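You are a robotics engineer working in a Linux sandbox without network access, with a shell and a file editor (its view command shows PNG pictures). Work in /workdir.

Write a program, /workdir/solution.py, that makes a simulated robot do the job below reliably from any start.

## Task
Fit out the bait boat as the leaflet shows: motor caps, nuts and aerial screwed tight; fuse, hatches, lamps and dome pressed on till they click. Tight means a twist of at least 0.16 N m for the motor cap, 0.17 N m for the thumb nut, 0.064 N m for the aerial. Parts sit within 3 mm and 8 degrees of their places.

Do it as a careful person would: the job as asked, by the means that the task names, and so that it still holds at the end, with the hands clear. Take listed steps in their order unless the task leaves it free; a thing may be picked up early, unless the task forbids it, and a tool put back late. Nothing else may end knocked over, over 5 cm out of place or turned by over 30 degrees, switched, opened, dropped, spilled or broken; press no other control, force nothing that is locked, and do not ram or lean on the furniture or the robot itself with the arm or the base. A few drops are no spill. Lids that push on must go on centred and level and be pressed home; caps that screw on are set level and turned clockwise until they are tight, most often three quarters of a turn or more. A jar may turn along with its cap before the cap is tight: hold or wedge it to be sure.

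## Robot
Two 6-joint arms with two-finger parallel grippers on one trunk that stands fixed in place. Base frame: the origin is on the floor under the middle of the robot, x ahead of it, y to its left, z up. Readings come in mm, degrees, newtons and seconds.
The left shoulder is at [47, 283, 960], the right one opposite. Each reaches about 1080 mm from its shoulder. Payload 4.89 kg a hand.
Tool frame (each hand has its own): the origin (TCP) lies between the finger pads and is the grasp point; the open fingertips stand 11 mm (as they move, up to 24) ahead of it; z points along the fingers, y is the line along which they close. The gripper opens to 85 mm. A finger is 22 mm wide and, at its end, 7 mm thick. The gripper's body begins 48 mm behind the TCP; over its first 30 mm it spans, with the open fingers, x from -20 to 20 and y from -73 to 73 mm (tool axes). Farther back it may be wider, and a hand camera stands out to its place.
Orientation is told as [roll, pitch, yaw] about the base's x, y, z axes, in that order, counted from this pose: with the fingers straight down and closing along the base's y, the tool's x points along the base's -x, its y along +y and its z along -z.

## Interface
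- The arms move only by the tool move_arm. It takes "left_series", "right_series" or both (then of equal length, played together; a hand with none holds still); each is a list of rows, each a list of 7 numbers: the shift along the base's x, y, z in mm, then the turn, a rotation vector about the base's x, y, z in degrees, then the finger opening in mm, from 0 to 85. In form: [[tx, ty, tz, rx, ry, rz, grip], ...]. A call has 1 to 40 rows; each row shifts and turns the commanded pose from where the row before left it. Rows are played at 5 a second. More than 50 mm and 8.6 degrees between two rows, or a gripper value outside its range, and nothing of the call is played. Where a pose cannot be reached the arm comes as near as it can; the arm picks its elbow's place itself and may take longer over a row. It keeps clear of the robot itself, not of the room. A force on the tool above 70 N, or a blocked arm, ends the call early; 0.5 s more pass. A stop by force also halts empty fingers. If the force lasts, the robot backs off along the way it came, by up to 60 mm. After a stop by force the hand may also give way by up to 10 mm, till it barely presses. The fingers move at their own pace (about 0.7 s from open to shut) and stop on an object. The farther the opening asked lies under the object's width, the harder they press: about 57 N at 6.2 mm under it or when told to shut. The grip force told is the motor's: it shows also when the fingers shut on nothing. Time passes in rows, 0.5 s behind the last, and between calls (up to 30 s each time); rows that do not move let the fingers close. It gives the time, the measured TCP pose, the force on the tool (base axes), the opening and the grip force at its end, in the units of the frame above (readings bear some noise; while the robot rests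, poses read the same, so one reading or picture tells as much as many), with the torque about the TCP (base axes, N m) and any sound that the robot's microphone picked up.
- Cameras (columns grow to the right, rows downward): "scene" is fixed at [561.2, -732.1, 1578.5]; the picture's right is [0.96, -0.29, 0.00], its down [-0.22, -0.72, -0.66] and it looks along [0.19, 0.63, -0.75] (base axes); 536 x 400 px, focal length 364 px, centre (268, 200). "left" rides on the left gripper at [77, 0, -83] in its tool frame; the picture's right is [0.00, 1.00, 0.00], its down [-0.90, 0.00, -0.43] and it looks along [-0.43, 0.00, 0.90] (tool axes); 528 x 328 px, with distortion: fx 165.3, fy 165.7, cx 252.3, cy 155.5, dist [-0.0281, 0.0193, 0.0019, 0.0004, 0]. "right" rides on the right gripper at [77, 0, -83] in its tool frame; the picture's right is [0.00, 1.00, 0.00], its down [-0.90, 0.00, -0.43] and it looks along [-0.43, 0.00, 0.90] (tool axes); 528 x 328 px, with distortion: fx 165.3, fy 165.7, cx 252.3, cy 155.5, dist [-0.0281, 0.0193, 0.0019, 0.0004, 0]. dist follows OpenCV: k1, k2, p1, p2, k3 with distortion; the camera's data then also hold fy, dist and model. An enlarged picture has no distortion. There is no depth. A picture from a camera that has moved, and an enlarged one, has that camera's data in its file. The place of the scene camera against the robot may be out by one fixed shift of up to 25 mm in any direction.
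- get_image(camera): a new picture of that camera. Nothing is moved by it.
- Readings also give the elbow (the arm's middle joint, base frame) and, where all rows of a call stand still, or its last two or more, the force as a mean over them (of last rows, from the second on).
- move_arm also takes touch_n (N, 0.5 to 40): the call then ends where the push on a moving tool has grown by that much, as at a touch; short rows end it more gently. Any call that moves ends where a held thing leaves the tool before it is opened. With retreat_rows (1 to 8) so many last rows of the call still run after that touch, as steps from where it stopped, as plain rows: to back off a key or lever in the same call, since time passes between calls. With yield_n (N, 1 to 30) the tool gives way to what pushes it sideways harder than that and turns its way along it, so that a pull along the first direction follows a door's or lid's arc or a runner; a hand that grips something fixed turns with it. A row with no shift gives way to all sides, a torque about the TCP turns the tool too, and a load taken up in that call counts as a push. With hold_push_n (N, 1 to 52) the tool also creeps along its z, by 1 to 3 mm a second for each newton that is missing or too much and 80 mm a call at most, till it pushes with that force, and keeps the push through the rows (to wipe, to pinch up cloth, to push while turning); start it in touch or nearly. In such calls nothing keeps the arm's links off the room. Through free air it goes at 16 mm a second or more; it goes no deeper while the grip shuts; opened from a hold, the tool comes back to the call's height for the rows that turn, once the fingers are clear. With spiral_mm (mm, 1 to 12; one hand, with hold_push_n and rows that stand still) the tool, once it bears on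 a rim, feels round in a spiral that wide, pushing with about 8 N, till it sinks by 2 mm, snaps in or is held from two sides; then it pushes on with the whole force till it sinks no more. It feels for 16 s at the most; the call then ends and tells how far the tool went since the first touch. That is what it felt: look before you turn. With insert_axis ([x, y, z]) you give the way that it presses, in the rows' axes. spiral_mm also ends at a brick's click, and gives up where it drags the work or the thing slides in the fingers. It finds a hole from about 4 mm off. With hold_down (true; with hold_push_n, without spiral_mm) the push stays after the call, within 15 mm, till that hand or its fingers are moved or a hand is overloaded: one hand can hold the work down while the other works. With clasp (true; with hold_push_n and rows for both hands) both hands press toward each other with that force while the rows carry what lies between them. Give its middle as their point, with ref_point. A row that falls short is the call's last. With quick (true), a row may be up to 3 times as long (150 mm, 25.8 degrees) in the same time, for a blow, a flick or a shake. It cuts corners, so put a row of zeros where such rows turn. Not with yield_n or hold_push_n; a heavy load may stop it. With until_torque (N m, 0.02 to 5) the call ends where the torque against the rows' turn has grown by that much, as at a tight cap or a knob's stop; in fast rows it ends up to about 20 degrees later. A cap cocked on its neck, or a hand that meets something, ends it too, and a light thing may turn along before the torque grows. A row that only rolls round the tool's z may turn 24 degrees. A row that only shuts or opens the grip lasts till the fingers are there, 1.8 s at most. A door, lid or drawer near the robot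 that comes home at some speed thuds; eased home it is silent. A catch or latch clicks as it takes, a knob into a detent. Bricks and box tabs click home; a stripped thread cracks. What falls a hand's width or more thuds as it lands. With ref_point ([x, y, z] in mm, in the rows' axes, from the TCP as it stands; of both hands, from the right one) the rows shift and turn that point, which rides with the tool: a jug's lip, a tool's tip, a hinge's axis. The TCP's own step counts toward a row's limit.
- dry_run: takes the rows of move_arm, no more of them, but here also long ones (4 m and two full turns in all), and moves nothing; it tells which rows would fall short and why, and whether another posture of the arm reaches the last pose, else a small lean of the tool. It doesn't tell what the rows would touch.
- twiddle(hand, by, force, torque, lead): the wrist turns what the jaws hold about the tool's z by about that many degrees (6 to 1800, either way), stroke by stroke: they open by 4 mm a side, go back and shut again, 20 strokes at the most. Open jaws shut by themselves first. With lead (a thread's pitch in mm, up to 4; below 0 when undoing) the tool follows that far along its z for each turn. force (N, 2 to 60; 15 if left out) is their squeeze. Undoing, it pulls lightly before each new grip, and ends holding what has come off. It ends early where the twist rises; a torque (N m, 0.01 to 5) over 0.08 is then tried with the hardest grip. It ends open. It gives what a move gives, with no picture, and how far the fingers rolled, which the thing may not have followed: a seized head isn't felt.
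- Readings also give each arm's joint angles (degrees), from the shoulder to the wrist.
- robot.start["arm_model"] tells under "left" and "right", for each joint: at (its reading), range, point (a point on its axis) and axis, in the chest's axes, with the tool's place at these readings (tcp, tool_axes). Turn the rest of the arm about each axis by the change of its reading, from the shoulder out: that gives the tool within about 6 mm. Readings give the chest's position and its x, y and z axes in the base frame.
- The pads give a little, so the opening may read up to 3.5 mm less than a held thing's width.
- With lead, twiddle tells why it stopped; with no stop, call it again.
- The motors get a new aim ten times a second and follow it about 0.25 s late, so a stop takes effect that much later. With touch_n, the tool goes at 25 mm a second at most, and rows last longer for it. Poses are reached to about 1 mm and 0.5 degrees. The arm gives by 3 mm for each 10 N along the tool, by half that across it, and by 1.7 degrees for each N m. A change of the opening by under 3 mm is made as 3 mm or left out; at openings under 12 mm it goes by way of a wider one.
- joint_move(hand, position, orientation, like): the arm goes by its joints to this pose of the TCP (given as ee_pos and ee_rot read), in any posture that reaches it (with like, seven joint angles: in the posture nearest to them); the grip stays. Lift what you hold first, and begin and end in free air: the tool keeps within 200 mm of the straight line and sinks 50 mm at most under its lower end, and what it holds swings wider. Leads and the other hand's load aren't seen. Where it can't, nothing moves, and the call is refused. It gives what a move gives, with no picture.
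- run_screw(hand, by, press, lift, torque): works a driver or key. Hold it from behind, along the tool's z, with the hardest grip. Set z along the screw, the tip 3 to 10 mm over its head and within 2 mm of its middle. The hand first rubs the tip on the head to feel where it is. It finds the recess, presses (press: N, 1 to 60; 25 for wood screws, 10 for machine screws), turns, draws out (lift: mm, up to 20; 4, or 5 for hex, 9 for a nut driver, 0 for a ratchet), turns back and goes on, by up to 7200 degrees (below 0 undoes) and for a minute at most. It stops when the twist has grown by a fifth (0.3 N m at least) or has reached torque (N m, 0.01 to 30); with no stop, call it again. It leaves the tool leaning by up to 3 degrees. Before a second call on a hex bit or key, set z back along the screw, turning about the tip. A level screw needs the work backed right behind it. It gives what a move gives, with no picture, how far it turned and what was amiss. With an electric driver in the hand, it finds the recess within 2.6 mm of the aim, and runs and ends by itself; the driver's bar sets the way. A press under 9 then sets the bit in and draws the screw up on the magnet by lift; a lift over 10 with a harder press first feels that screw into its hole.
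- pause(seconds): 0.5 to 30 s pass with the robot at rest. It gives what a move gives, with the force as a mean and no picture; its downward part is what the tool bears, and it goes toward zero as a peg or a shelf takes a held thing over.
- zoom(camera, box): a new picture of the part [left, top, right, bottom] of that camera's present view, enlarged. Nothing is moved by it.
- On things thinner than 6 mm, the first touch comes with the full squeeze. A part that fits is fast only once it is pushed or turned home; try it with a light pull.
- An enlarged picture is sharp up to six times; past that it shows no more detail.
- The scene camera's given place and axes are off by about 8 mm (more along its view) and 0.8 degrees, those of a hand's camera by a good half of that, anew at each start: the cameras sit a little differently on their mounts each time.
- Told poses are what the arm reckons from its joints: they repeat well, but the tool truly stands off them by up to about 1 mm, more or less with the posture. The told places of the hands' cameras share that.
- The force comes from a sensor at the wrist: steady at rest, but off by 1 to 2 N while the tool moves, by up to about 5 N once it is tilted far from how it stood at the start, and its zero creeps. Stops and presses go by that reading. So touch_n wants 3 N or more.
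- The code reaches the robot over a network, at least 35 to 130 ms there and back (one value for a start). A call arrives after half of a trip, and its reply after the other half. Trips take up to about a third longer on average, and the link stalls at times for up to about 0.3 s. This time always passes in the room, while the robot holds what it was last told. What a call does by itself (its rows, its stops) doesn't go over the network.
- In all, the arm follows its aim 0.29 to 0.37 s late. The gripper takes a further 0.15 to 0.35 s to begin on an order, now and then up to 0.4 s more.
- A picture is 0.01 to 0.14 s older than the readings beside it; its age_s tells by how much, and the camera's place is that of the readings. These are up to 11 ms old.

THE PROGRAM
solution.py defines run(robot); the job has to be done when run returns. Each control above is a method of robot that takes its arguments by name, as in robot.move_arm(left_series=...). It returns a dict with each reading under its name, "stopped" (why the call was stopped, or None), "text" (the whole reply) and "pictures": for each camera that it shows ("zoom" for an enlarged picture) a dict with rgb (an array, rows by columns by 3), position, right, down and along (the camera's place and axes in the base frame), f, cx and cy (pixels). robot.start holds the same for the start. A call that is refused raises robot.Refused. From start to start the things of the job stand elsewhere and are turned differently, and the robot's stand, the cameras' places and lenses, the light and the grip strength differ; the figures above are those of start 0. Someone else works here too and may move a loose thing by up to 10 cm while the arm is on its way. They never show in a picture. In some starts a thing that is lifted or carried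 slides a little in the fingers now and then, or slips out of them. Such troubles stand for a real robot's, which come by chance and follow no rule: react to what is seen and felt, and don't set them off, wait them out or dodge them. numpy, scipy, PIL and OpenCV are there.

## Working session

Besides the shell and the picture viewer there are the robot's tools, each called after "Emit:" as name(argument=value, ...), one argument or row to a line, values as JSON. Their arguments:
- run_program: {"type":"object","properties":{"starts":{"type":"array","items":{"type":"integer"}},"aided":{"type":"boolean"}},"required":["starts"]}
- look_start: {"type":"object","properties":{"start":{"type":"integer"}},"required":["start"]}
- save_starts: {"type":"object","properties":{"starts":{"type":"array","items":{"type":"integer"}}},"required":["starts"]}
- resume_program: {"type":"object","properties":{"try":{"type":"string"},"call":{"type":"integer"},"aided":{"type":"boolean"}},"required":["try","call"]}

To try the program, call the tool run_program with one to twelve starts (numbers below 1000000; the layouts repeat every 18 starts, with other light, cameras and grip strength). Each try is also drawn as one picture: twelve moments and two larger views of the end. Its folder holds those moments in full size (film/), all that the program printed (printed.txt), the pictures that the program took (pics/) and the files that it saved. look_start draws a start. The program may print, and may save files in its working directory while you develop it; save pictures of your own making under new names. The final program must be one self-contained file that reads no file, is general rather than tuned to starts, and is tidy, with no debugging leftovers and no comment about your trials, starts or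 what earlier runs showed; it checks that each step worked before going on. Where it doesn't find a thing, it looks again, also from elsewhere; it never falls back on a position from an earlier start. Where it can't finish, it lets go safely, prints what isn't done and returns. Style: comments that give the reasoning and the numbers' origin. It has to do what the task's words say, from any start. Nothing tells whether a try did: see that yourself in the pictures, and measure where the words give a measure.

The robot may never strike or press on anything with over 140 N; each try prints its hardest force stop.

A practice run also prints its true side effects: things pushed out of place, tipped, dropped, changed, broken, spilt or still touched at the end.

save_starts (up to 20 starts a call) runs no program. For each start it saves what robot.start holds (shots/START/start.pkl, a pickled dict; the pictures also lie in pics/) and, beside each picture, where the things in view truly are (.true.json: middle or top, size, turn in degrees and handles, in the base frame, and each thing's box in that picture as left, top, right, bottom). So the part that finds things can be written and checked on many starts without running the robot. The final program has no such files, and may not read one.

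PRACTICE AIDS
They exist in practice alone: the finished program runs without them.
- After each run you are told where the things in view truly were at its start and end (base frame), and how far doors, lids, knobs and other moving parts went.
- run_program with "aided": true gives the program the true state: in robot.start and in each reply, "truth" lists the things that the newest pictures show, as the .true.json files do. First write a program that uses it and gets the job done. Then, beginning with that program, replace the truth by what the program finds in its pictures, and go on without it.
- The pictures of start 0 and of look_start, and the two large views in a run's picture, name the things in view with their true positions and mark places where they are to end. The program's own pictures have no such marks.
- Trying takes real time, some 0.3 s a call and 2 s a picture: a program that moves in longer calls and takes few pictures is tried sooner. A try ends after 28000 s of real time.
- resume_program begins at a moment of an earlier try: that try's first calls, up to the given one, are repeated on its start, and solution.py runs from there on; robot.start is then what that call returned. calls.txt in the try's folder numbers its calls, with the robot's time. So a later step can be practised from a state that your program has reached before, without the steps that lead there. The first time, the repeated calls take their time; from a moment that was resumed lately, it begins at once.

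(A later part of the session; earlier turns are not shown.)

```bash
cd /workdir && cat src/g_work.py build.py devhooks.py lg.sh; ls; nproc; free -g
```

```text
# ----------------------------------------------------------------------------------------------
# Getting about and looking.  One arm works at a time; the other waits beside the robot.
# ----------------------------------------------------------------------------------------------
FIRST_LOOK = np.array([760.0, 0.0, 830.0])  # straight ahead, a deck's height over a usual bench
# Views for the left hand, mirrored for the right: (target from the hull's middle, distance, yaw, slant).
# The hull is seen from three sides, which tells the camera's errors from the hull's own place.
HULL_VIEWS = [((0, 0, 0), 360, -80, 20), ((0, 0, 0), 360, -165, -10), ((0, 0, 0), 360, 70, 15)]
BENCH_VIEWS = [((-110, 330, -DECK_HEIGHT), 410, 0, 5), ((150, 330, -DECK_HEIGHT), 410, -165, 5)]


class Lookout:
    def __init__(self, robot):
        self.hands = {name: Hand(robot, name) for name in SIDE}
        self.hand = self.hands["left"]
        self.bench = Bench(pose(FIRST_LOOK))
        self.carried = None
        self.lowest = FIRST_LOOK[2] + 200  # over the leaflet's stand, while its place is unknown

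    def use(self, name):
        if name != self.hand.name:
            self.travel(self.hand.park)
            self.hand = self.hands[name]
        return self.hand

    def raised(self, goal, relief, room=12):
        """The goal, raised till the hand has that much room under it."""
        hand = self.hand
        for _ in range(5):
            short = room - relief.headroom(hand.name, goal[None], hand.points)
            if short <= 0:
                break
            goal = drawn_in(hand.name, shifted(goal, (short + 1) * UP)[None])[0]
        return goal

    def travel(self, goal):
        """Straight up, across at the lowest height that clears everything, and straight down."""
        hand, relief, points = self.hand, Relief(self.bench, but=self.carried), self.hand.points
        ends = (hand.aim, goal)
        for height in max(T[2, 3] for T in ends) + np.arange(0, 400, 15):
            up, over = drawn_in(hand.name, np.array([shifted(T, (height - T[2, 3]) * UP) for T in ends]))
            if relief.headroom(hand.name, np.array([up] + hand.line(up, over, 15, 4)), points) > 10:
                break
        else:
            raise Trouble("there is no free way for the arm")
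        way = []
        for A, B in ((hand.aim, up), (up, over), (over, goal)):
            if np.abs(B - A).max() > 0.01:
                way += hand.line(A, B) + [B]  # a row at rest, lest the lagging arm cut the corner
        if not hand.play(way):
            raise Trouble(f"the arm was stopped on its way ({hand.reply['stopped']})")

    def view(self, target, distance, yaw, slant):
        """A picture of the target from about there, or None if that is out of reach."""
        tool = viewpoint(self.hand.name, target, distance, yaw, slant, self.lowest)
        if tool is not None:
            self.travel(self.raised(tool, Relief(self.bench)))
            view = self.hand.picture(AHEAD)
            return view if view.wood is not None else None

    def views(self, wishes):
        side = SIDE[self.hand.name]
        taken = [self.view(self.bench.hull.pose[:3, 3] + (x, side * y, z), distance, side * yaw, slant)
                 for (x, y, z), distance, yaw, slant in wishes]
        return [view for view in taken if view]

    def find_hull(self):
        for name, x, y in [("left", 0, 0), ("left", 0, 300), ("right", 0, -300), ("right", 100, 0)]:
            self.use(name)
            view = self.view(FIRST_LOOK + (x, y, 0), 380, -80 * SIDE[name], 15)
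            score, T = guess_hull(view, FIRST_LOOK + (x, y, 0), FIRST_LOOK[2]) if view else (0, None)
            note("hull guess", round(score, 2), T if T is None else T[:3, 3])  #D
            if score > 0.4:
                return self.bench.move_hull(T)
        raise Trouble("the hull is nowhere to be seen")

    def calibrate(self, views, pads):
        """Find how the camera really sits on the hand, together with the hull's pose."""
        hand, hull = self.hand, self.bench.hull.pose

        def scene(x):
            mount, T = pose(x[:3], x[3:6]), hull @ pose(x[6:9], (0, 0, x[9]))
            return [(view, HULL.solids, inv(view.told @ mount) @ T, ()) for view in views]

        def with_pads(x):
            tool = inv(pads.told @ pose(x[:3], x[3:6])) @ pads.tool
            return scene(x) + [(pads, fingers_as_seen(pads.opening), tool, ())]

        spread = np.array([5, 5, 8, 0.7, 0.7, 0.7, 8, 8, 2, 4])  # the mount's tolerances, then the guess's
        chance, best, share = np.random.default_rng(0), np.zeros(10), 0
        for attempt in range(12):
            x, _, good = fit(scene, best + chance.normal(0, 0.7 * spread) * (attempt > 0), spread,
                             (14, 10, 7, 5, 3, 2, 2))
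            if good > share:
                best, share = x, good
            if share > 0.88:
                break
        if share < 0.7:
            raise Trouble("the hull's outline doesn't fit the pictures")
        x, _, _ = fit(with_pads, best, spread, (6, 4, 3, 2, 2))
        note("calibrated", hand.name, attempt, round(share, 2), best, x)  #D
        hand.mount = pose(x[:3], x[3:6])
        self.bench.move_hull(hull @ pose(x[6:9], (0, 0, x[9])))
        self.bench.level = self.bench.hull.pose[2, 3] - DECK_HEIGHT
        for view in views:
            hand.place_camera(view)

    def survey(self):
        for self.hand in reversed(self.hands.values()):
            self.hand.rise(max(self.lowest + 40 - self.hand.aim[2, 3], 0))
            if self.hand.name != "left":
                self.travel(self.hand.park)
        self.find_hull()
        bench, views = self.bench, []
        for name in sorted(SIDE, key=lambda name: name != self.hand.name):
            hand = self.use(name)
            own = self.views(BENCH_VIEWS[:1])
            pads = hand.picture(AT_PADS)
            own += self.views(HULL_VIEWS + BENCH_VIEWS[1:])
            self.calibrate(own, pads)
            views += own
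        guess = guess_leaflet(views, bench.hull.pose, bench.level)
        bench.things.append(Thing(LEAFLET, bench.settle(views, LEAFLET, guess, (10, 10, 0, 0, 0, 3),
                                                        (10, 7, 5, 3, 2))[0]))
        self.lowest = bench.level + 90
        bench.search(views, fallen=False)
        self.look_for(KIT, bench.hull.pose[:3, 3], fallen=False)

    def look_for(self, kinds, near, fallen):
        """Look from place to place, the nearest first, till none of these kinds is missing."""
        bench = self.bench
        hull = bench.hull.pose[:3, 3] * (1, 1, 0) + bench.level * UP
        spots = [hull + (x, y, 0) for x in (-170, 170) for y in (-470, -160, 160, 470)]
        spots.sort(key=lambda spot: np.linalg.norm(spot - near) + 400 * (spot[1] * SIDE[self.hand.name] < 0))
        for spot in ([near * (1, 1, 0) + bench.level * UP] if fallen else []) + spots:
            if not any(bench.missing(kind) for kind in kinds):
                return
            note("looking for", [kind.name for kind in kinds if bench.missing(kind)], "at", spot)  #D
            if abs(spot[1]) > 250:
                self.use("left" if spot[1] > 0 else "right")
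            view = self.view(spot, 330, 0 if spot[0] < hull[0] else 180, 8)
            if view:
                bench.review(view)
                bench.search([view], fallen)


# ----------------------------------------------------------------------------------------------
# Fitting the parts.
# ----------------------------------------------------------------------------------------------
class Fitter(Lookout):
    def fit_part(self, kind, at):
        seat = pose(at)
        for _ in range(10):
            try:
                thing, move = self.choose(kind, seat)
                self.pick(thing, move)
                if not move.to_seat:
                    self.set_down(move.target)
                    continue
                self.place(thing, inv(self.bench.hull.pose) @ move.target)
                self.fasten(thing)
                return
            except Trouble as trouble:
                print(f"{kind.name}: {trouble}")
                note("TROUBLE", kind.name, trouble)  #D
                self.recover(kind)
        raise Trouble(f"the {kind.name} could not be fitted")

    def choose(self, kind, seat):
        bench = self.bench
        if not bench.loose(kind):
            self.look_for([kind], bench.hull.pose[:3, 3], fallen=True)
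        moves = [(thing, Planner(bench, thing, seat).best(self.hand.name)) for thing in bench.loose(kind)]
        moves = [(thing, move) for thing, move in moves if move]
        if not moves:
            raise Trouble("no grip reaches it" if bench.loose(kind) else "it is nowhere to be seen")
        thing, move = min(moves, key=lambda pair: pair[1].cost + (pair[1].hand != self.hand.name))
        note("MOVE", kind.name, move.hand, "cost", round(move.cost, 1), "to seat" if move.to_seat else "to bench",  #D
             "lean", round(lean(-move.pick[:3, 2])), round(lean(-(move.target @ move.bite.tool)[:3, 2])), thing.middle)  #D
        return thing, move

    def recover(self, kind):
        hand, thing = self.hand, self.carried
        if hand.load:
            self.set_down(thing.pose)
        elif thing:
            self.bench.things.remove(thing)
            self.carried = None
        hand.asked = min(hand.opening + 6, 85)
        hand.rise(50)
        self.look_for(KIT, hand.pose[:3, 3], fallen=True)

    def hover_over(self, thing, tool):
        """Open the hand over the tool pose, or near there, where the camera sees the thing from above."""
        hand, relief = self.hand, Relief(self.bench)
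        hand.asked = 85
        look = self.raised(shifted(tool, 65 * UP), relief)
        eye = (look @ CAMERA_IN_TOOL)[:3, 3]
        if lean(unit(eye - thing.middle)) > 42 or not Posture(hand.name, look[None]).reaches(0)[0]:
            upright = viewpoint(hand.name, thing.middle, 190, heading(-tool[:3, 0]), 15)
            look = look if upright is None else self.raised(upright, relief)
        self.travel(look)
        return hand.picture(hand.box_round(apply(thing.pose, thing.kind.points), 45))

    def come_down(self, tool, width, thing):
        """Lower the open fingers round the thing, as wide as there is room for, ready to stop at a touch."""
        hand, relief = self.hand, Relief(self.bench, but=thing)
        opening = next((width + extra for extra in (24, 16, 9)
                        if relief.room(hand.name, tool[None], width + extra)[0] >= 0), None)
        if opening is None:
            raise Trouble("the fingers have no room there")
        hand.grip(opening)
        over = self.raised(tool, Relief(self.bench))
        self.travel(over)
        hand.feel_down(tool, over[2, 3] - tool[2, 3], 0, 6)
        note("came down", (hand.pose - tool)[:3, 3], opening, hand.reading("force"), hand.reply["stopped"])  #D
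        if hand.pose[2, 3] > tool[2, 3] + 3:
            raise Trouble("the fingers met something on their way down")

    def pick(self, thing, move):
        hand, before = self.use(move.hand), thing.pose
        self.bench.review(self.hover_over(thing, move.pick), thing)
        if thing not in self.bench.things:
            raise Trouble("it isn't where it was seen")
        note("seen", thing.middle, (thing.pose - before)[:3, 3], turn_between(before, thing.pose)[2].round(1))  #D
        self.come_down(thing.pose @ inv(before) @ move.pick, move.bite.width, thing)
        hand.grip(0)
        note("gripped", hand.opening, "for", move.bite.width, hand.reading("force"))  #D
        if not -4.5 < hand.opening - move.bite.width < 2.5 + 3 * (move.bite.cost >= 5):
            hand.grip(max(hand.opening, move.bite.width) + 9)
            raise Trouble("the fingers didn't close on it as they should")
        self.carried = thing
        hand.load, hand.held, hand.width = thing.kind, inv(move.bite.tool), hand.opening

    def gauge_load(self, view):
        """Measure how the part lies in the fingers: it may have slid along the pads or turned between them."""
        hand = self.hand
        tool, middle = inv(view.camera) @ view.tool, apply(hand.held, hand.load.middle)
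        down = -view.tool[2, :3]

        def scene(x):
            return [(view, hand.load.solids, tool @ nudged(hand.held, middle, x), view.in_the_way[:1])]

        best, share = np.zeros(6), 0
        for slid, aside, turned in itertools.product((0, 4, 8, 12), (0, -4, 4), (0, -10, 10)):
            x, _, good = fit(scene, [*(slid * down + (aside, 0, 0)), 0, turned, 0], (3, 0.3, 4, 1, 5, 1),
                             (10, 7, 5, 3, 2, 2))
            if good > share + 0.03:
                best, share = x, good
            if share > 0.8:
                break
        note("load", best, round(share, 2), (slid, aside, turned))  #D
        if share > 0.45:
            hand.held = nudged(hand.held, middle, best)

    def carry_over(self, target, clear):
        """Bring the load over the target pose, that far above the highest thing that it has to pass."""
        hand, relief = self.hand, Relief(self.bench, but=self.carried)
        entry = max(-relief.gap(apply(target, hand.load.skin), relief.mid), 0)
        self.travel(drawn_in(hand.name, shifted(target @ inv(hand.held), (entry + clear) * UP)[None])[0])
        return entry

    def set_down(self, target):
        hand, thing = self.hand, self.carried
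        self.carry_over(target, 30)
        self.gauge_load(hand.picture(hand.box_round(apply(hand.pose @ hand.held, hand.load.points))))
        goal = target @ inv(hand.held)
        hand.feel_down(goal, 15, -6, 5)
        note("set down", (hand.pose - goal)[:3, 3], hand.reply["stopped"])  #D
        thing.pose = target
        self.release()

    def release(self):
        self.hand.let_go()
        self.carried = None
        self.hand.rise(45)

    def place(self, thing, seat):
        """Put the load on its seat, which is given in the hull's frame, and press it on if it clicks."""
        hand, bench, kind = self.hand, self.bench, thing.kind
        for attempt in range(3):
            entry = self.carry_over(bench.hull.pose @ seat, 22)
            wide = hand.picture(WIDE)
            close = hand.picture(hand.box_round(np.vstack([apply(hand.pose @ hand.held, kind.points),
                                                           apply(bench.hull.pose @ seat, kind.points)]), 25))
            self.gauge_load(close)
            for view in (wide, close):
                hand.place_camera(view)
            bench.locate_hull([wide, close])
            goal = bench.hull.pose @ seat @ inv(hand.held)
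            hand.go(shifted(goal, (entry + 8) * UP), 8)
            hand.feel_down(goal, entry + 6, -4, 9)
            note("touched", (hand.pose - goal)[:3, 3], turn_between(goal, hand.pose), "entry", round(entry, 1),  #D
                 hand.reading("force"), bool(hand.reply["stopped"]))  #D
            if hand.pose[2, 3] - goal[2, 3] > kind.proud + 2:
                hand.push(12, spiral_mm=4)
                note("spiral", (hand.pose - goal)[:3, 3], hand.reply["stopped"], hand.remarks)  #D
                hand.push(2)
            if hand.pose[2, 3] - goal[2, 3] <= kind.proud + 2:
                break
        else:
            raise Trouble("it doesn't go onto its seat")
        hand.heard = ""
        if kind.clicks:
            self.press_home()
        thing.seat, thing.pose = seat, bench.hull.pose @ seat
        self.release()

    def press_home(self):
        hand = self.hand
        for force in (18, 32, 48):
            hand.push(force)
            note("pushed", force, hand.pose[:3, 3], hand.reading("force"), hand.remarks)  #D
            if hand.heard:
                break
        hand.push(2)
        note("eased", hand.pose[:3, 3], hand.reading("force"), hand.remarks)  #D

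    def height_on_seat(self, thing):
        """Look at the part.  Returns how far it stands over its home, or None if it isn't on its seat."""
        hand, bench = self.hand, self.bench
        view = self.hover_over(thing, hand.aim)
        bench.locate_hull([view], but=thing)
        home = bench.hull.pose @ thing.seat
        T, share = max((bench.settle([view], thing.kind, shifted(home, z * UP), (0.7, 0.7, 3, 1.5, 1.5, 1.5), itself=thing)
                        for z in (0, 4, 8)), key=lambda found: found[1])
        note("on seat", thing.kind.name, (T - home)[:3, 3], turn_between(home, T), round(share, 2))  #D
        return T[2, 3] - home[2, 3] if share > 0.5 else None

    def fasten(self, thing):
        height = self.height_on_seat(thing)
        if thing.kind.tight:
            self.screw(thing)
            height = self.height_on_seat(thing)

    def screw(self, thing):
        kind = thing.kind
        cost, name, tool, width, stroke = screw_grip(self.bench, thing, self.hand.name)
        note("screw grip", name, stroke, round(cost, 1), heading(tool[:3, 1]).round())  #D
        if name != self.hand.name:
            before = self.bench.hull.pose
            self.use(name)
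            self.bench.locate_hull([self.hover_over(thing, tool)], but=thing)
            tool = self.bench.hull.pose @ inv(before) @ tool
        hand = self.hand
        self.come_down(tool, width, thing)
        for turned in range(0, 3600, stroke):
            if hand.pose[2, 3] < tool[2, 3] - 1:
                hand.go(tool)
            stopped = hand.twist(stroke, 1.35 * kind.tight, kind.lead)
            note("twist", turned, (hand.pose - tool)[:3, 3], hand.reading("force"), hand.reading("torque"), hand.remarks)  #D
            if stopped:
                break
        hand.rise(45)


def run(robot):
    fitter = Fitter(robot)
    left = list(STEPS)
    left = dev_steps(robot, left)  #D
    try:
        fitter.survey()
        note("survey", [(thing.kind.name, thing.middle.round().tolist()) for thing in fitter.bench.things])  #D
        while left:
            fitter.fit_part(*left[0])
            left.pop(0)
    except Trouble as trouble:
        print(f"Stopped: {trouble}.  Not fitted: {', '.join(kind.name for kind, _ in left)}.")
    fitter.travel(fitter.hand.park)
"""python3 build.py final | dev [subsets-dict]"""
import glob,sys
src=''.join(open(f).read() for f in sorted(glob.glob('/workdir/src/*.py')))
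if sys.argv[1]=='final':
    src=''.join(l for l in src.splitlines(True) if not l.rstrip().endswith('#D'))
else:
    src+='\n\nSUBSETS = '+(sys.argv[2] if len(sys.argv)>2 else '{}')+'\n'+open('/workdir/devhooks.py').read()
compile(src,'solution.py','exec')
open('/workdir/solution.py','w').write(src)
print(len(src.splitlines()),'lines')
import pickle as _pickle, time as _time
np.set_printoptions(precision=2, suppress=True, linewidth=250)
_clock = [0.0, 0]
def dev_clock(reply):
    _clock[0] = reply.get("time", _clock[0])
def note(*a):
    with open("log.txt", "a") as f:
        print(f"{_clock[0]:6.1f}", *a, file=f)
def keep(hand, view):
    _clock[1] += 1
    png = cv2.imencode(".png", view.rgb.astype(np.uint8)[..., ::-1])[1].tobytes()
    bench = _fitter[0].bench if _fitter else None
    _pickle.dump(dict(png=png, f=view.f, centre=view.centre, told=view.told, tool=view.tool, opening=view.opening, wood=view.wood,
                      hand=hand.name, mount=hand.mount, load=hand.load and hand.load.name, held=hand.held, truth=hand.truth,
                      level=bench.level, extent=bench.extent, things=[(t.kind.name, t.pose, t.seat, t is _fitter[0].carried) for t in bench.things]),
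                 open(f"v{_clock[1]:03d}.pkl", "wb"))
    note(f"   [v{_clock[1]:03d}]")
_fitter = []
def dev_steps(robot, steps):
    import inspect
    _fitter.append(inspect.currentframe().f_back.f_locals["fitter"])
    key = round(robot.start["left_ee_pos"][0], 1)
    note("key", key)
    pick = SUBSETS.get(key, SUBSETS.get(None))
    return steps if pick is None else [steps[k] for k in pick]
#!/bin/bash
# compact view of a run's log: lg.sh DIR [from_time] [to_time]
awk -v a=${2:-0} -v b=${3:-99999} '$1>=a && $1<=b' /workdir/runs/$1/log.txt | grep -v -e ' found ' -e ' survey ' -e ' review ' | sed -e 's/stopped in row \([0-9]*\) ([a-z]* hand): the force on the tool changed by as much as was asked[^]]*/TOUCH/g' -e 's/  */ /g' -e 's/\[ /[/g' | awk '/\[v[0-9]*\]/{v=v $2; next} {print $0 " " v; v=""}' | cut -c1-${W:-200}
__pycache__
base0.py
build.py
cal1.pkl
cal10.pkl
cal2.pkl
cal3.pkl
col10.pkl
dev.py
devhooks.py
ex.py
found10.pkl
kin.py
lg.sh
mock.py
mockrun
mont.py
pics
runs
shots
solution.py
src
start0
sv.py
t1.py
t10.py
t11.py
t12.py
t13.py
t14.py
t15.py
t16.py
t17.py
t18.py
t19.py
t2.py
t20.py
t3.py
t4.py
t5.py
t6.py
t7.py
t8.py
t9.py
v
2
               total        used        free      shared  buff/cache   available
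Mem:               3           0           3           0           0           3
Swap:              0           0           0
```

```bash
cd /workdir && ls runs | tail -12; ls runs/012* | head -30; W=260 ./lg.sh $(ls runs | grep ^012 | head -1) 0 9999 | head -70
```

```text
010_start28
010_start29
010_start30
010_start31
011_start1
011_start2
011_start3
011_start4
012_start1
012_start2
012_start3
012_start4
runs/012_start1:
calls.txt
film
film.png
log.txt
pics
printed.txt
solution.py
v001.pkl
v002.pkl
v003.pkl
v004.pkl
v005.pkl
v006.pkl
v007.pkl
v008.pkl
v009.pkl
v010.pkl
v011.pkl
v012.pkl
v013.pkl
v014.pkl
v015.pkl
v016.pkl
v017.pkl
v018.pkl
v019.pkl
v020.pkl
v021.pkl
v022.pkl
 0.0 key 543.6 
 9.1 hull guess 0.53 [711.32 -43.27 830. ] [v001]
 37.3 calibrated left 1 0.96 [0.38 -2.32 -11.44 0.46 0.18 0.25 -17.57 3.17 1.7 0.03] [1.47 -1.76 -12.28 0.49 0.02 0.23 -17.55 3.08 2.77 -0.03] [v002][v003][v004][v005][v006][v007]
 71.3 calibrated right 0 0.98 [1.62 5.7 -11.32 0.22 0.08 -0.27 -0.2 0.73 -0.35 0.02] [2. 4.92 -11.81 0.09 0.03 -0.28 -0.2 0.7 -0.14 0. ] [v008][v009][v010][v011][v012][v013]
 71.3 aerial on block 0.91 
 71.3 MOVE motor left cost 1.3 to seat lean 0 0 [530.09 381.71 768.18] 
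 99.9 seen [530.67 382.11 768.18] [0.58 0.4 0. ] 0.0 [v014]
 106.4 came down [-0.17 0.39 -0.61] 52 [0.1 0.2 -0.4] None 
 108.0 gripped 28.1 for 28 [0. 0.3 -0.4] 
 112.0 load [-0.7 0.03 0.77 0.24 -0.66 0.01] 0.86 (0, 0, 0) [v015][v016]
 112.0 hull [-0.45 -0.45 0.56 -0.03] 0.95 (0, 0, 0) 
 117.6 touched [-0.01 0.15 0.56] [0.07 -0.2 -0.05] entry 40.1 [0. 1.2 6.4] False 
 122.8 hull [-0.06 -0.12 -0.04 0.07] 0.92 (0, 0, 0) [v017]
 122.8 on seat motor [-0.14 -0.03 2.55] [0.92 -0.43 0.02] 0.88 
 122.8 MOVE motor cap left cost 0.2 to seat lean 0 0 [607.32 354.92 754.88] 
 127.9 seen [607.08 354.82 754.88] [-0.24 -0.11 -0. ] -0.0 [v018]
 135.9 came down [-0.18 0.48 0.38] 69.3 [-0.2 -0.3 -0.3] None 
 138.3 gripped 44.8 for 45.3 [0. -0.2 -0.5] 
 142.6 load [0.1 0.27 0.06 -0.51 -1.24 -0.03] 0.8 (0, 0, 0) [v019][v020]
 142.6 hull [-0.01 -0.09 -0.07 -0.09] 0.95 (0, 0, 0) 
 147.2 touched [0.29 0.16 4.58] [0.21 -0.11 0.11] entry 24.0 [0.7 -0.3 0.4] True 
 151.2 hull [-0.37 0.44 0.05 0.14] 0.93 (0, 0, 0) [v021]
 151.2 on seat motor cap [0.22 0.35 1.62] [0.12 -0.46 -0.04] 0.97 
 151.2 screw grip left 120 5.0 150.0 
 156.4 came down [0.34 0.77 0.49] 69.3 [0. -0.1 0.1] None 
 165.3 twist 0 [0.64 0.07 -0.31] [0. 0.1 -0.3] [-0.01 0.02 0.01] ['fingers rolled: 120.0', 'strokes: 2'] 
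 183.4 twist 120 [0.54 0.07 -0.91] [0.1 -0.2 0.2] [0.02 0.03 -0.01] ['fingers rolled: 120.0', 'strokes: 3'] 
 201.6 twist 240 [0.64 -0.23 -2.01] [0.2 0.1 -0.1] [-0.01 0.03 -0.01] ['fingers rolled: 120.0', 'strokes: 3'] 
 214.2 twist 360 [0.34 0.17 -1.91] [-0.1 -0.2 0.2] [0.01 0. 0. ] ['fingers rolled: 120.0', 'strokes: 2'] 
 233.8 twist 480 [0.74 0.27 -0.31] [0.2 0.1 -0.2] [-0.01 0.06 0.01] ['fingers rolled: 38.0', 'strokes: 2', 'stopped: the twist at the wrist rose to the torque asked for'] 
 236.4 hull [0.02 0.21 0.04 0.04] 0.94 (0, 0, 0) [v022]
 236.4 on seat motor cap [-0.14 0. -1.67] [-0.11 -0.27 0.02] 0.98 
 236.4 MOVE battery left cost 0.4 to seat lean 0 0 [745.37 424.77 766.68] 
 241.0 seen [746.43 425.2 766.68] [1.06 0.43 0. ] 0.1 [v023]
 247.2 came down [0.27 0.4 2.02] 58 [-0.8 0.3 3.2] None 
 248.8 gripped 0.0 for 34 [-0.7 -0.3 0. ] 
 250.4 TROUBLE battery the fingers didn't close on it as they should 
 251.6 MOVE battery left cost 0.4 to seat lean 0 0 [746.43 425.2 766.68] 
 253.4 TROUBLE battery it isn't where it was seen [v024]
 255.0 looking for ['battery'] at [745.8 424.8 740.63] 
 261.4 MOVE battery left cost 0.4 to seat lean 0 0 [754.85 364.4 766.68] [v025]
 269.1 seen [755.71 364.87 766.68] [0.87 0.47 0. ] 0.1 [v026]
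 275.5 came down [-0.21 0.13 0.82] 58 [-0.2 0. 0.7] None 
 277.5 gripped 34.0 for 34 [-0.9 -0.1 1.1] 
 283.0 load [0.23 0.41 -0.31 0.39 0.13 0.26] 0.99 (0, 0, 0) [v027][v028]
 283.0 hull [-0.32 -0.2 -0.26 -0.09] 0.95 (0, 0, 0) 
 288.8 touched [0.56 -0.21 1.46] [-0.13 0.11 0.13] entry 36.3 [-0.6 -0.4 -1.8] True 
 293.6 hull [0.26 -0.12 0.08 -0.03] 0.98 (0, 0, 0) [v029]
 293.6 on seat battery [-0.03 -0.06 1.36] [0.45 0.18 0.31] 1.0 
 293.6 MOVE battery hatch left cost 0.4 to seat lean 0 0 [903.56 287.23 753.13] 
 297.9 seen [904.79 292.6 753.13] [1.23 5.37 0. ] -0.0 [v030]
 305.9 came down [-0.09 0.3 0.24] 78 [0.6 0.3 0.1] None 
 308.2 gripped 54.0 for 54 [0.4 0.3 0.2] 
 311.6 load [-1.4 0.15 0.93 0.37 3.45 0.99] 0.8 (12, 4, 10) [v031][v032]
 311.6 hull [-0.08 0.01 0.18 0.02] 0.93 (0, 0, 0) 
 316.7 touched [0.15 -0.93 2.37] [-0.15 -0.45 -0.1 ] entry 19.5 [-0.5 -0.3 1.3] True 
 318.7 pushed 18 [788. -27.6 862.1] [-2.1 0.3 17.5] [] 
 320.7 pushed 32 [788.1 -27.6 862.1] [-5. 1.1 31.9] [] 
 322.8 pushed 48 [788.3 -27.6 861.9] [-5.9 0.6 48.4] [] 
 324.8 eased [788.4 -26.5 862.1] [0.4 0.2 2.5] [] 
 328.8 hull [-0.08 0.02 -0.28 0.01] 0.98 (0, 0, 0) [v033]
 328.8 on seat battery hatch [0.57 -1.02 -0.15] [-0.73 0.15 1.34] 0.78 
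```

```bash
cd /workdir && cat dev.py sv.py mock.py t17.py t19.py
```

```text
import pickle,glob,sys,os
from PIL import Image
def note(*a): print(*a)
for _f in sorted(glob.glob('/workdir/src/*.py')): exec(compile(open(_f).read(),_f,'exec'))
np.set_printoptions(precision=2,suppress=True,linewidth=170)
def load(f,corr=np.eye(4)):
    d=pickle.load(open(f,'rb')); p=d['pic']
    told=pose(p['position']); told[:3,:3]=Rotation.from_matrix(np.array([p['right'],p['down'],p['along']]).T).as_matrix()
    v=View(p['rgb'].astype(np.float32),told@corr,p['f'],np.array([p['cx'],p['cy']])-.5); v.told=told; v.name=f; v.hand=d['hand'] if 'hand' in d else 'left'; v.rec=d
    v.wood=wood_colour(v.rgb); v.in_the_way=[(fingers_as_seen(85),inv(CAMERA_IN_TOOL@corr))]
    return v
def draw(items,scale=2,img=None,col=(255,0,255)):
    view=items[0][0]
    im=cv2.resize(view.rgb.astype(np.uint8),None,fx=scale,fy=scale,interpolation=cv2.INTER_CUBIC) if img is None else img
    for view,solids,T,screens in items:
        P,N=outline(view,solids,T,screens,spacing=5/scale*1.5)
        for u in (view.pixels(apply(T,P))+.5)*scale-.5:
            x,y=int(round(u[0])),int(round(u[1])); im[y:y+1+(scale>1),x:x+1+(scale>1)]=col
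    return im
def sheet(ims,out,cols=2):
    h=max(i.shape[0] for i in ims);w=max(i.shape[1] for i in ims)
    M=np.zeros((h*((len(ims)+cols-1)//cols),w*cols,3),np.uint8)
    for k,i in enumerate(ims): M[k//cols*h:k//cols*h+i.shape[0],k%cols*w:k%cols*w+i.shape[1]]=i
    Image.fromarray(M).save(out)

def outline_idx(view,solids,T,screens=(),spacing=4.):
    L=[outline(view,[s],T,[(solids,T),*screens],spacing) for s in solids]
    P,N,o=np.vstack([l[0] for l in L]),np.vstack([l[1] for l in L]),np.concatenate([np.full(len(l[0]),i) for i,l in enumerate(L)])
    # express each point as a blend of two vertices of its solid
    idx=[]
    for i in np.unique(o):
        s=solids[i]; uv=view.pixels(apply(T,s.points)); ring=cv2.convexHull(uv.astype(np.float32),returnPoints=False)[:,0]
        A=s.points[ring];B=s.points[np.roll(ring,-1)];D=B-A
        q=P[o==i][:,None]-A; t=np.clip((q*D).sum(2)/np.maximum((D*D).sum(1),1e-12),0,1)
        k=np.linalg.norm(q-t[...,None]*D,axis=2).argmin(1)
        idx.append((i,ring[k],np.roll(ring,-1)[k],t[np.arange(len(k)),k][:,None]))
    return P,N,o,idx
def fit_shape(make,d0,scene,x0,spread,reaches=(6,4,3,2,2),dspread=3.):
    """make(d)->dict of solids lists; scene(x,models)->items with (view,key,T,screens)"""
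    keys=list(d0); d=np.array([d0[k] for k in keys],float); dd0=d.copy(); x=np.array(x0,float); x0=x.copy(); spread=np.array(spread,float)
    for reach in reaches:
        M=make(dict(zip(keys,d))); Ms=[make(dict(zip(keys,d+0.01*e))) for e in np.eye(len(d))]
        base=scene(x,M); nud=[scene(x+.01*e,M) for e in np.eye(len(x))]
        J=[];G=[];W=[]
        for i,(v,key,T,scr) in enumerate(base):
            P,N,o,idx=outline_idx(v,M[key],T,scr)
            if len(P)==0: continue
            px=v.pixels(apply(T,P)); g,w=nearest_edges(v,px,N,reach)
            cols=[]
            for m in Ms:
                Q=np.vstack([m[key][j].points[a]*(1-t)+m[key][j].points[b]*t for j,a,b,t in idx])
                cols.append(((v.pixels(apply(T,Q))-px)*N).sum(1)/.01)
            for n in nud: cols.append(((v.pixels(apply(n[i][2],P))-px)*N).sum(1)/.01)
            J.append(np.array(cols).T);G.append(g);W.append(w)
        J,G,W=map(np.concatenate,(J,G,W)); sp=np.r_[np.full(len(d),dspread),spread]; st=np.zeros(len(sp))
        for width in np.geomspace(1.2*reach,max(.3*reach,.8),6):
            w=W/(1+((G-J@st)/width)**2)**2/4
            A=(J.T*w)@J+np.diag(sp**-2.); st=np.linalg.solve(A,(J.T*w)@G-(np.r_[d-dd0,x-x0])/sp**2)
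        d+=st[:len(d)];x+=st[len(d):]; sg=np.sqrt(np.diag(np.linalg.inv(A)))
    print('share',np.mean(W*(np.abs(G-J@st)<1.5)),'med',np.median(np.abs(G-J@st)))
    print(', '.join(f'{k}={a:.2f}({s:.2f})' for k,a,s in zip(keys,d,sg)))
    return dict(zip(keys,d)),x
KINDS={k.name:k for k in KIT+[HULL,LEAFLET]}
def rec(run,n):
    d=pickle.load(open(f'/workdir/runs/{run}/v{n:03d}.pkl','rb'))
    rgb=cv2.imdecode(np.frombuffer(d['png'],np.uint8),1)[...,::-1].astype(np.float32)
    v=View(np.ascontiguousarray(rgb),d['told']@d['mount'],d['f'],d['centre']); v.told,v.tool,v.opening,v.wood,v.d=d['told'],d['tool'],d['opening'],d['wood'],d
    tool=inv(v.camera)@v.tool; v.in_the_way=[(fingers_as_seen(v.opening),tool)]
    if d['load']: v.in_the_way.append((KINDS[d['load']].solids,tool@d['held']))
    B=Bench(d['things'][0][1]); B.level=d['level']; B.extent=d['extent']; v.carried=None
    for name,T,seat,c in d['things'][1:]:
        t=Thing(KINDS[name],T); t.seat=seat; B.things.append(t)
        if c: v.carried=t
    v.bench=B
    return v
def overlay(v,scale=1):
    S=v.in_the_way+[(t.kind.solids,inv(v.camera)@t.pose) for t in v.bench.things if t is not v.carried and t.kind is not LEAFLET]
    return draw([(v,s,T,S) for s,T in S if s is not v.in_the_way[0][0]],scale)
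def gamma(v,g=.7):
    v.rgb=(255*(v.rgb/255)**g).astype(np.float32); return v
exec(open('/workdir/dev.py').read())
ims=[]
for a in sys.argv[1:]:
    if '_' in a: run=a; continue
    v=gamma(rec(run,int(a.rstrip('r')))); im=v.rgb.astype(np.uint8) if a.endswith('r') else overlay(v)
    cv2.putText(im,a,(4,14),0,.5,(255,255,0),1); ims.append(im)
sheet(ims,'/workdir/v/a.png',2 if len(ims)<5 else 3)
"""Crude offline stand-in for the robot: only to shake out code errors.  python3 mock.py START [slip=N] [move=N]"""
import sys,os,pickle,runpy,time
import numpy as np
os.makedirs('/workdir/mockrun',exist_ok=True); os.chdir('/workdir/mockrun')
for f in os.listdir('.'): os.remove(f)
exec(open('/workdir/solution.py').read())
opts=dict(a.split('=') for a in sys.argv[2:])
K={k.name:k for k in KIT+[HULL,LEAFLET]}
found=pickle.load(open('/workdir/found10.pkl','rb'))[int(sys.argv[1])]
WOOD=np.array([np.log(110.),.2,-.25])
def rgb_of(name,k):
    m=np.array(COLOURS[name or 'grey'][0][0])+WOOD; m[0]+=(-.18,.15,0)[k%3]*(name!='wood')
    g=m[0]-(m[1]+m[2])/3; return tuple(np.clip(np.exp([g+m[1],g,g+m[2]])-10,0,255))
class Mock:
    class Refused(Exception): pass
    def __init__(s):
        s.things=[Thing(K[n],T.copy()) for n,T in found]; s.hull=s.things[0].pose; s.level=s.hull[2,3]-92
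        s.T={h:pose((550,200*d,1060))@FINGERS_DOWN for h,d in SIDE.items()}; s.w={h:85. for h in SIDE}; s.load={h:None for h in SIDE}; s.t=0; s.n=0; s.picks=0; s.looks=0
        s.start=s.reply()
    def reply(s,stopped=None,text=''):
        r=dict(time=s.t,stopped=stopped,text=text,pictures={})
        for h in SIDE:
            r.update({h+'_ee_pos':s.T[h][:3,3].round(1).tolist(),h+'_ee_rot':Rotation.from_matrix((s.T[h]@inv(FINGERS_DOWN))[:3,:3]).as_euler('xyz',degrees=True).tolist(),h+'_grip_width':s.w[h],h+'_force':[0,0,0],h+'_torque':[0,0,0],h+'_grasp_force':0})
        return r
    def home(s,t):
        for k,at in STEPS:
            p=apply(s.hull,at)
            if k is t.kind and np.linalg.norm(p[:2]-t.pose[:2,3])<4 and t.pose[2,2]>.98: return p[2]
    def sunk(s,t,proud=1):
        z=s.home(t)
        return z+t.kind.proud*proud-t.pose[2,3] if z is not None else s.level-apply(t.pose,t.kind.points)[:,2].min()
    def between(s,h):
        for t in s.things[2:]:
            p=apply(inv(s.T[h])@t.pose,t.kind.skin); q=p[(abs(p[:,0])<11)&(p[:,2]<fingertip(s.w[h]/2))&(p[:,2]>-15)&(abs(p[:,1])<s.w[h]/2+1)]
            if len(q): return t,np.ptp(q[:,1])
    def move_arm(s,left_series=None,right_series=None,**o):
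        h='left' if left_series else 'right'; rows=left_series or right_series; assert 0<len(rows)<=40; stopped=None; text=''; s.t+=.5
        import json; json.dumps([rows,o])
        for r in rows:
            assert np.linalg.norm(r[:3])<=50 and np.linalg.norm(r[3:6])<=8.6 and 0<=r[6]<=85,r
            T=pose(turn=r[3:6])@s.T[h]; T[:3,3]=s.T[h][:3,3]+r[:3]; s.T[h]=T; s.t+=.2
            if not Posture(h,T[None]).spare[0]>0: print('OUT OF REACH',T[:3,3])
            if s.load[h] and r[6]>s.w[h]:
                t=s.load[h][0]; t.pose=shifted(t.pose,min(s.sunk(t),0)*UP); s.load[h]=None
            if not s.load[h]:
                b=s.between(h) if r[6]<s.w[h] else None
                if b and b[1]>r[6]: s.load[h]=(b[0],inv(T)@b[0].pose); s.w[h]=b[1]; s.picks+=1
                else: s.w[h]=r[6]
            if s.load[h]:
                t,held=s.load[h]; t.pose=T@held
                if 'touch_n' in o and s.sunk(t)>0: s.T[h]=shifted(T,s.sunk(t)*UP); t.pose=s.T[h]@held; stopped='touch'; break
                if o.get('hold_push_n',0)>20 and s.home(t): s.T[h]=shifted(T,s.sunk(t,0)*UP); t.pose=s.T[h]@held; text='heard: snap'
                if str(s.picks) in opts.get('slip','').split(',') and t.pose[2,3]>s.level+35:
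                    s.load[h]=None; s.w[h]=0; t.pose=t.kind.resting(t.kind.rests[1],t.middle+(6,4,0),s.level,40); stopped='the held thing left the tool'; break
        return s.reply(stopped,text)
    def pause(s,seconds): return s.reply()
    def twiddle(s,hand,by,**o):
        b=s.between(hand); s.t+=8
        if not b: return s.reply('the grip shut on nothing')
        t=b[0]; d=s.sunk(t,0); t.pose=shifted(t.pose,max(d,-2)*UP); s.w[hand]=b[1]+8
        return s.reply('the twist at the wrist rose to the torque asked for' if d>-2 else None)
    def zoom(s,camera,box):
        s.looks+=1
        if str(s.looks) in opts.get('move','').split(','):
            t=min(s.things[2:],key=lambda t:np.linalg.norm(t.middle-s.T[camera][:3,3])); t.pose=shifted(t.pose,(25,-20,0)); print('moved',t.kind.name)
        x0,y0,x1,y1=box; assert 0<=x0<x1<=528 and 0<=y0<y1<=328,box
        k=min(528/(x1-x0),328/(y1-y0)); C=s.T[camera]@CAMERA_IN_TOOL; c=(CENTRE-[x0,y0])*k
        img=np.zeros((656,1056,3),np.float32); img[:]=rgb_of('wood',0); v=View(img,C@pose((1,-2,3),(.3,.2,-.3)),165*k*2,(c-.5)*2+.5)
        items=[(apply(t.pose,so.points)[:,2].max(),so,t.pose,rgb_of(so.colour or {'leaflet':'white'}.get(t.kind.name),n)) for t in s.things for n,so in enumerate(t.kind.solids)]
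        items+=[(2000,so,s.T[camera],(20+10*n,)*3) for n,so in enumerate(fingers_as_seen(round(s.w[camera],1))[::-1])]
        for _,so,T,col in sorted(items,key=first): paint(v,[so],T,img,[tuple(map(float,col))])
        img=cv2.GaussianBlur(cv2.resize(img,(528,328),interpolation=cv2.INTER_AREA),(0,0),.7)
        return dict(time=s.t,text='',pictures=dict(zoom=dict(rgb=img.astype(np.uint8),position=C[:3,3],right=C[:3,0],down=C[:3,1],along=C[:3,2],f=165*k,cx=c[0],cy=c[1])))
t0=time.time(); m=Mock(); run(m); print('sim',round(m.t),'real',round(time.time()-t0),'pictures',m.looks)
exec(open('dev.py').read())
import time
def hull_scene(B,views):
    hull=B.hull.pose; fitted=[(HULL.solids,np.eye(4))]+[(t.kind.solids,t.seat) for t in B.things if t.seat is not None]
    def scene(x):
        items=[]
        for view in views:
            T=inv(view.camera)@hull@pose(x[:3],(0,0,x[3])); screens=view.in_the_way+[(s,T@seat) for s,seat in fitted]
            items+=[(view,s,T@seat,screens) for s,seat in fitted]
        return items
    return scene
ims=[]
for run,ns in [('012_start4',(25,)),('012_start4',(27,28)),('012_start4',(29,)),('012_start4',(30,)),('012_start3',(36,37)),('012_start3',(38,)),('012_start3',(27,28)),('012_start2',(27,28))]:
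    V=[rec(run,n) for n in ns]; B=V[0].bench; t=time.time()
    sc=hull_scene(B,V); x,sh=seek(sc,(4,4,1,1.5)); T=B.hull.pose@pose(x[:3],(0,0,x[3])); print(run,ns,x,round(sh,2),T[:3,3],heading(T[:3,0]).round(2),round(time.time()-t,2))
    B.move_hull(T); ims.append(overlay(gamma(V[0])))
v=rec('012_start1',30); t=min(v.bench.loose(HATCH),key=lambda t:np.linalg.norm(t.middle[:2]-[904,288]))
x,sh=seek(lambda x:[(v,HATCH.solids,inv(v.camera)@nudged(t.pose,t.middle,x),v.in_the_way)],(4,4,0,0,0,5)); print(x,sh)
v=rec('012_start1',32); held=v.d['held']; tool=inv(v.camera)@v.tool; mid=apply(held,HATCH.middle)
x,sh=seek(lambda x:[(v,HATCH.solids,tool@nudged(held,mid,x),v.in_the_way[:1])],(3,.6,3,1,4,1)); print(x,sh)
sheet(ims[:4],'v/a.png',2)
exec(open('dev.py').read())
def crop(v,items,pts,size=400):
    px=v.pixels(pts); c=(px.min(0)+px.max(0))/2; r=np.ptp(px,axis=0).max()/2+10; k=size/2/r
    w=View(cv2.warpAffine(v.rgb,np.array([[k,0,size/2-k*c[0]],[0,k,size/2-k*c[1]]]),(size,size),flags=cv2.INTER_CUBIC).clip(0,255),v.camera,v.f*k,(v.centre-c)*k+size/2)
    im=gamma(w).rgb.astype(np.uint8)
    for _,s,T,scr in items:
        for u in w.pixels(apply(T,outline(w,s,T,scr,9)[0])): x,y=np.round(u).astype(int); im[y:y+2,x:x+2]=(255,0,255)
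    return im
if __name__=='__main__':
  ims=[]
  for run,n in [(1,16),(1,20),(2,16),(2,20),(2,24),(2,28),(3,28),(3,37),(4,16),(4,20),(4,24),(4,28)]:
    v=rec(f'012_start{run}',n); K=KINDS[v.d['load']]; held=v.d['held']; tool=inv(v.camera)@v.tool; mid=apply(held,K.middle)
    sc=lambda x:[(v,K.solids,tool@nudged(held,mid,x),v.in_the_way[:1])]
    x,sh=seek(sc,(.7,.6,.7,.4,.7,.4)); y,sh2=seek(sc,(3,.6,4,1,5,1)); print(K.name,x,round(sh,2),y,round(sh2,2))
    ims.append(crop(v,sc(x),apply(tool@held,K.points[K.points[:,2]<60])))
  sheet(ims,'v/a.png',4)
```

```bash
cd /workdir && for s in 2 3 4; do echo == $s; W=230 ./lg.sh 012_start$s 70 9999 | grep -e MOVE -e touched -e pushed -e eased -e 'on seat' -e TROUB -e spiral -e 'screw grip' -e gripped; done; W=230 ./lg.sh 012_start3 70 9999 | grep twist | sed -n '1,4p;$p'
```

```text
== 2
 108.8 gripped 28.8 for 29 [1.2 -1.8 1.1] 
 117.0 touched [-0.07 -0.1 4.68] [-0.13 -0.15 -0.02] entry 15.7 [1.5 0.9 -2.2] True 
 118.8 pushed 18 [715.1 -191.4 853.1] [0.3 -2.2 8.8] [] 
 120.7 pushed 32 [715.2 -193.4 847.3] [-9.4 1.4 34.2] [] 
 122.6 pushed 48 [715.4 -193.7 846.7] [-10.6 4.6 49.4] ['heard: snap'] 
 124.4 eased [715.1 -192.4 849. ] [0.5 -2.1 6.3] [] 
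 130.6 on seat fuse [-0.02 0.19 2.26] [0.17 0.01 -0.18] 0.97 
 130.6 MOVE receiver right cost 0.3 to seat lean 0 0 [692.23 -393.54 756.35] 
 143.5 gripped 34.1 for 34 [0.5 0.2 0.3] 
 150.9 touched [0.16 -0.77 -4. ] [-0.47 -0.21 -0.04] entry 12.4 [0.1 -3.4 2. ] False 
 155.1 on seat receiver [0.42 0.57 -3.4 ] [-0.57 0.46 -0.14] 1.0 
 155.1 MOVE bow hatch right cost 0.6 to seat lean 0 0 [878.49 -218.12 753.35] 
 169.0 gripped 72.0 for 72 [0.2 0.3 0.5] 
 175.9 touched [-0.68 0.16 2.47] [-0.26 -0.02 0.08] entry 23.5 [-2.7 -1.6 2.6] True 
 177.8 pushed 18 [715.8 -188.4 854.6] [-5.9 -4. 16.2] [] 
 179.6 pushed 32 [715.9 -191.1 851.1] [-11.1 -13.5 29.1] [] 
 181.5 pushed 48 [716.8 -196. 842.7] [-12.7 -28.3 42.7] [] 
 183.3 eased [716.6 -188.2 849.6] [-0.3 -2.1 3.4] ['heard: snap'] 
 187.6 on seat bow hatch [-0.39 0.13 1.48] [0.11 0.06 -0.09] 0.85 
 187.6 MOVE hopper right cost 0.3 to seat lean 0 0 [534.23 -263.78 768.4 ] 
 199.6 gripped 51.6 for 52 [0.4 -0.1 0.7] 
 210.6 touched [0.64 -0.09 -4.71] [-0.06 -0.27 -0.13] entry 18.4 [0.5 0. -0.3] False 
 214.4 on seat hopper [-0.14 0.67 -9.9 ] [1.19 0.77 0.21] 0.68 
== 3
 98.7 gripped 17.6 for 18 [0. 0.3 -0.3] 
 108.3 touched [-0.32 1.17 20.51] [0.02 0.15 0.23] entry 20.0 [-0.3 1.9 -0.7] True 
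 116.8 spiral [-0.62 1.17 2.11] stopped in row 6 (right hand): it sank and bears again, or is held from two sides; the commanded pose is now the measured one ['the right tool went since the first touch: [-0.2, -0.1, -18.1]', 'stop
 123.6 touched [0.3 2.1 16.91] [-0.11 -0.07 0.24] entry 20.0 [-0.7 3.1 -1.3] True 
 130.3 spiral [1.4 6.1 11.31] stopped in row 6 (right hand): it sank and bears again, or is held from two sides; the commanded pose is now the measured one ['the right tool went since the first touch: [1.0, 3.9, -5.4]', 'stopped i
 137.0 touched [0.01 1.29 17.49] [0.22 0.06 0.02] entry 20.0 [0.8 2.2 -0.4] True 
 141.8 spiral [-0.79 6.49 10.49] stopped in row 6 (right hand): it sank and bears again, or is held from two sides; the commanded pose is now the measured one ['the right tool went since the first touch: [-0.2, 4.8, -5.8]', 'stopp
 143.7 TROUBLE handle it doesn't go onto its seat 
 156.4 MOVE handle right cost 0.3 to seat lean 0 0 [587.67 17.56 778.08] 
 165.2 gripped 17.6 for 18 [0. 0.5 0.1] 
 174.6 touched [-0.58 1.1 20.92] [-0.13 0.01 0.21] entry 20.0 [0. 2.4 -1.9] True 
 193.5 spiral [-1.08 0.1 1.52] None ['the right tool went since the first touch: [-1.0, 0.6, -1.3]'] 
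 199.9 on seat handle [-0.07 -0.49 -0.66] [-0.67 -0.39 0.5 ] 0.91 
 199.9 MOVE thumb nut right cost 2.4 to seat lean 0 0 [663.27 -204.45 746.08] 
 216.2 gripped 25.0 for 24.4 [0.3 0.9 0.5] 
 225.0 touched [-1.06 1.75 2.63] [0.07 0.42 0.11] entry 12.0 [-0.9 4.5 0.1] True 
 229.8 on seat thumb nut [0.01 0.45 4.25] [0.12 0.06 0.02] 0.94 
 229.8 screw grip right 90 7.3 45.0 
 697.9 on seat thumb nut [-0.06 -0.02 -0.7 ] [-0.01 -0.1 -0.02] 0.91 
 697.9 MOVE dome right cost 7.5 to seat lean 30 30 [971.6 8.74 750.83] 
 712.4 gripped 37.4 for 37.5 [-0.6 -0.4 0.1] 
 714.3 TROUBLE dome the dome slipped out of the fingers 
 726.3 MOVE dome right cost 16.2 to bench lean 10 10 [882.2 -93.17 750.83] [v032]
 751.2 gripped 37.4 for 39.0 [-0.1 0.1 0.8] 
 757.0 TROUBLE dome the dome slipped out of the fingers 
 763.6 MOVE dome right cost 1.7 to seat lean 0 0 [517.21 158.44 750.83] [v034]
 776.5 gripped 37.8 for 37.5 [-0.5 0.4 0.4] 
 790.2 touched [-0.44 0.91 2.88] [-0.02 -0.22 -0.15] entry 7.8 [-1.5 0.1 2.1] True 
 792.0 pushed 18 [693.7 187.5 858.8] [-3.3 -1.5 17.5] [] 
 793.9 pushed 32 [693.2 187.5 858.2] [-6.6 -4.7 31.9] ['heard: snap'] 
 795.8 eased [693.2 187.4 858.2] [-1.2 3.1 1. ] [] 
 799.8 on seat dome [-0.02 -0.21 0.54] [-0.07 0.09 -0.02] 0.96 
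== 4
 104.0 gripped 20.8 for 21.3 [-1.8 -1.6 1.4] 
 116.1 touched [-0.18 -0.02 1.24] [0.06 0.02 -0.15] entry 9.7 [-0.5 -1.6 2.2] True 
 118.0 pushed 18 [765.8 275.2 859.8] [-6.7 -10.8 15.5] [] 
 119.9 pushed 32 [766. 278. 857.7] [-7.6 -11.6 28.2] ['heard: snap'] 
 121.8 eased [765.8 275.6 858.9] [-0.1 -0.6 1.5] [] 
 129.4 on seat white lamp [0.22 -0.01 0.07] [0.02 -0.48 0.02] 0.98 
 129.4 MOVE green lamp right cost 10.7 to seat lean 45 45 [741.98 -191.15 752. ] 
 148.2 gripped 20.8 for 21.3 [0.5 -0.4 1.9] 
 158.3 touched [-0.54 0.35 1.02] [0.11 -0.25 0.19] entry 9.7 [0.8 -0.2 1.2] True 
 160.2 pushed 18 [684.4 43. 861.1] [-3.9 3. 17.1] ['heard: snap'] 
 162.1 eased [684.5 42.9 861.2] [0.4 -0.1 2.8] [] 
 167.7 on seat green lamp [-0.56 0.43 1.32] [0.36 0.75 -0. ] 0.88 
 167.7 MOVE red lamp right cost 10.7 to seat lean 45 45 [638.63 -209.65 752. ] 
 183.1 gripped 21.3 for 21.3 [-1.1 -1.3 -0.1] 
 192.8 touched [0.04 0.03 0.69] [0.15 -0.22 -0.05] entry 9.7 [-0.2 -0.1 1.4] True 
 194.7 pushed 18 [824.2 37.4 858.5] [-5.8 1.9 17.2] [] 
 196.7 pushed 32 [826.4 36. 856.8] [-9.2 1.6 29.5] ['heard: snap'] 
 198.6 eased [824.9 36.8 857.8] [2.6 1.7 2.2] [] 
 203.5 on seat red lamp [1.03 1.65 -0.83] [-0.08 0.11 -0.04] 0.85 
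 203.5 MOVE aerial left cost 5.1 to seat lean 15 15 [664.59 -344.78 817.75] 
 225.7 gripped 8.4 for 7.8 [-0.2 0.5 -0.3] 
 234.5 touched [0.86 1.79 0.98] [0.38 -0.2 0.35] entry 9.6 [1.6 3.3 0.4] True 
 239.0 on seat aerial [-0.47 2.51 2.97] [1.3 -0.66 0.01] 0.8 
 239.0 screw grip left 120 5.0 43.0 
 413.9 on seat aerial [0.19 -0.09 -0.34] [-0.52 -0.49 0. ] 0.83 
 254.7 twist 0 [-1.08 0.28 -0.04] [-0.2 0.2 -0.2] [-0.03 -0.03 -0.01] ['fingers rolled: 90.0', 'strokes: 2'] 
 269.6 twist 90 [-0.98 0.28 -0.44] [0.1 0.5 -0.5] [-0.07 0.01 -0.02] ['fingers rolled: 90.0', 'strokes: 2'] 
 291.5 twist 180 [-1.18 0.48 -1.54] [-0.3 0.2 -0.5] [-0.04 -0.05 -0.02] ['fingers rolled: 90.0', 'strokes: 2'] 
 308.6 twist 270 [-0.88 -0.32 0.66] [-0.5 -0.1 -0.4] [0.01 -0.07 -0.02] ['fingers rolled: 90.0', 'strokes: 2'] 
 695.0 twist 2160 [-2.68 0.68 1.06] [-0.3 0.4 -0.5] [-0.06 -0.05 -0.02] ['fingers rolled: 9.0', 'strokes: 2', 'stopped: the twist at the wrist rose to the torque asked for'] 
```

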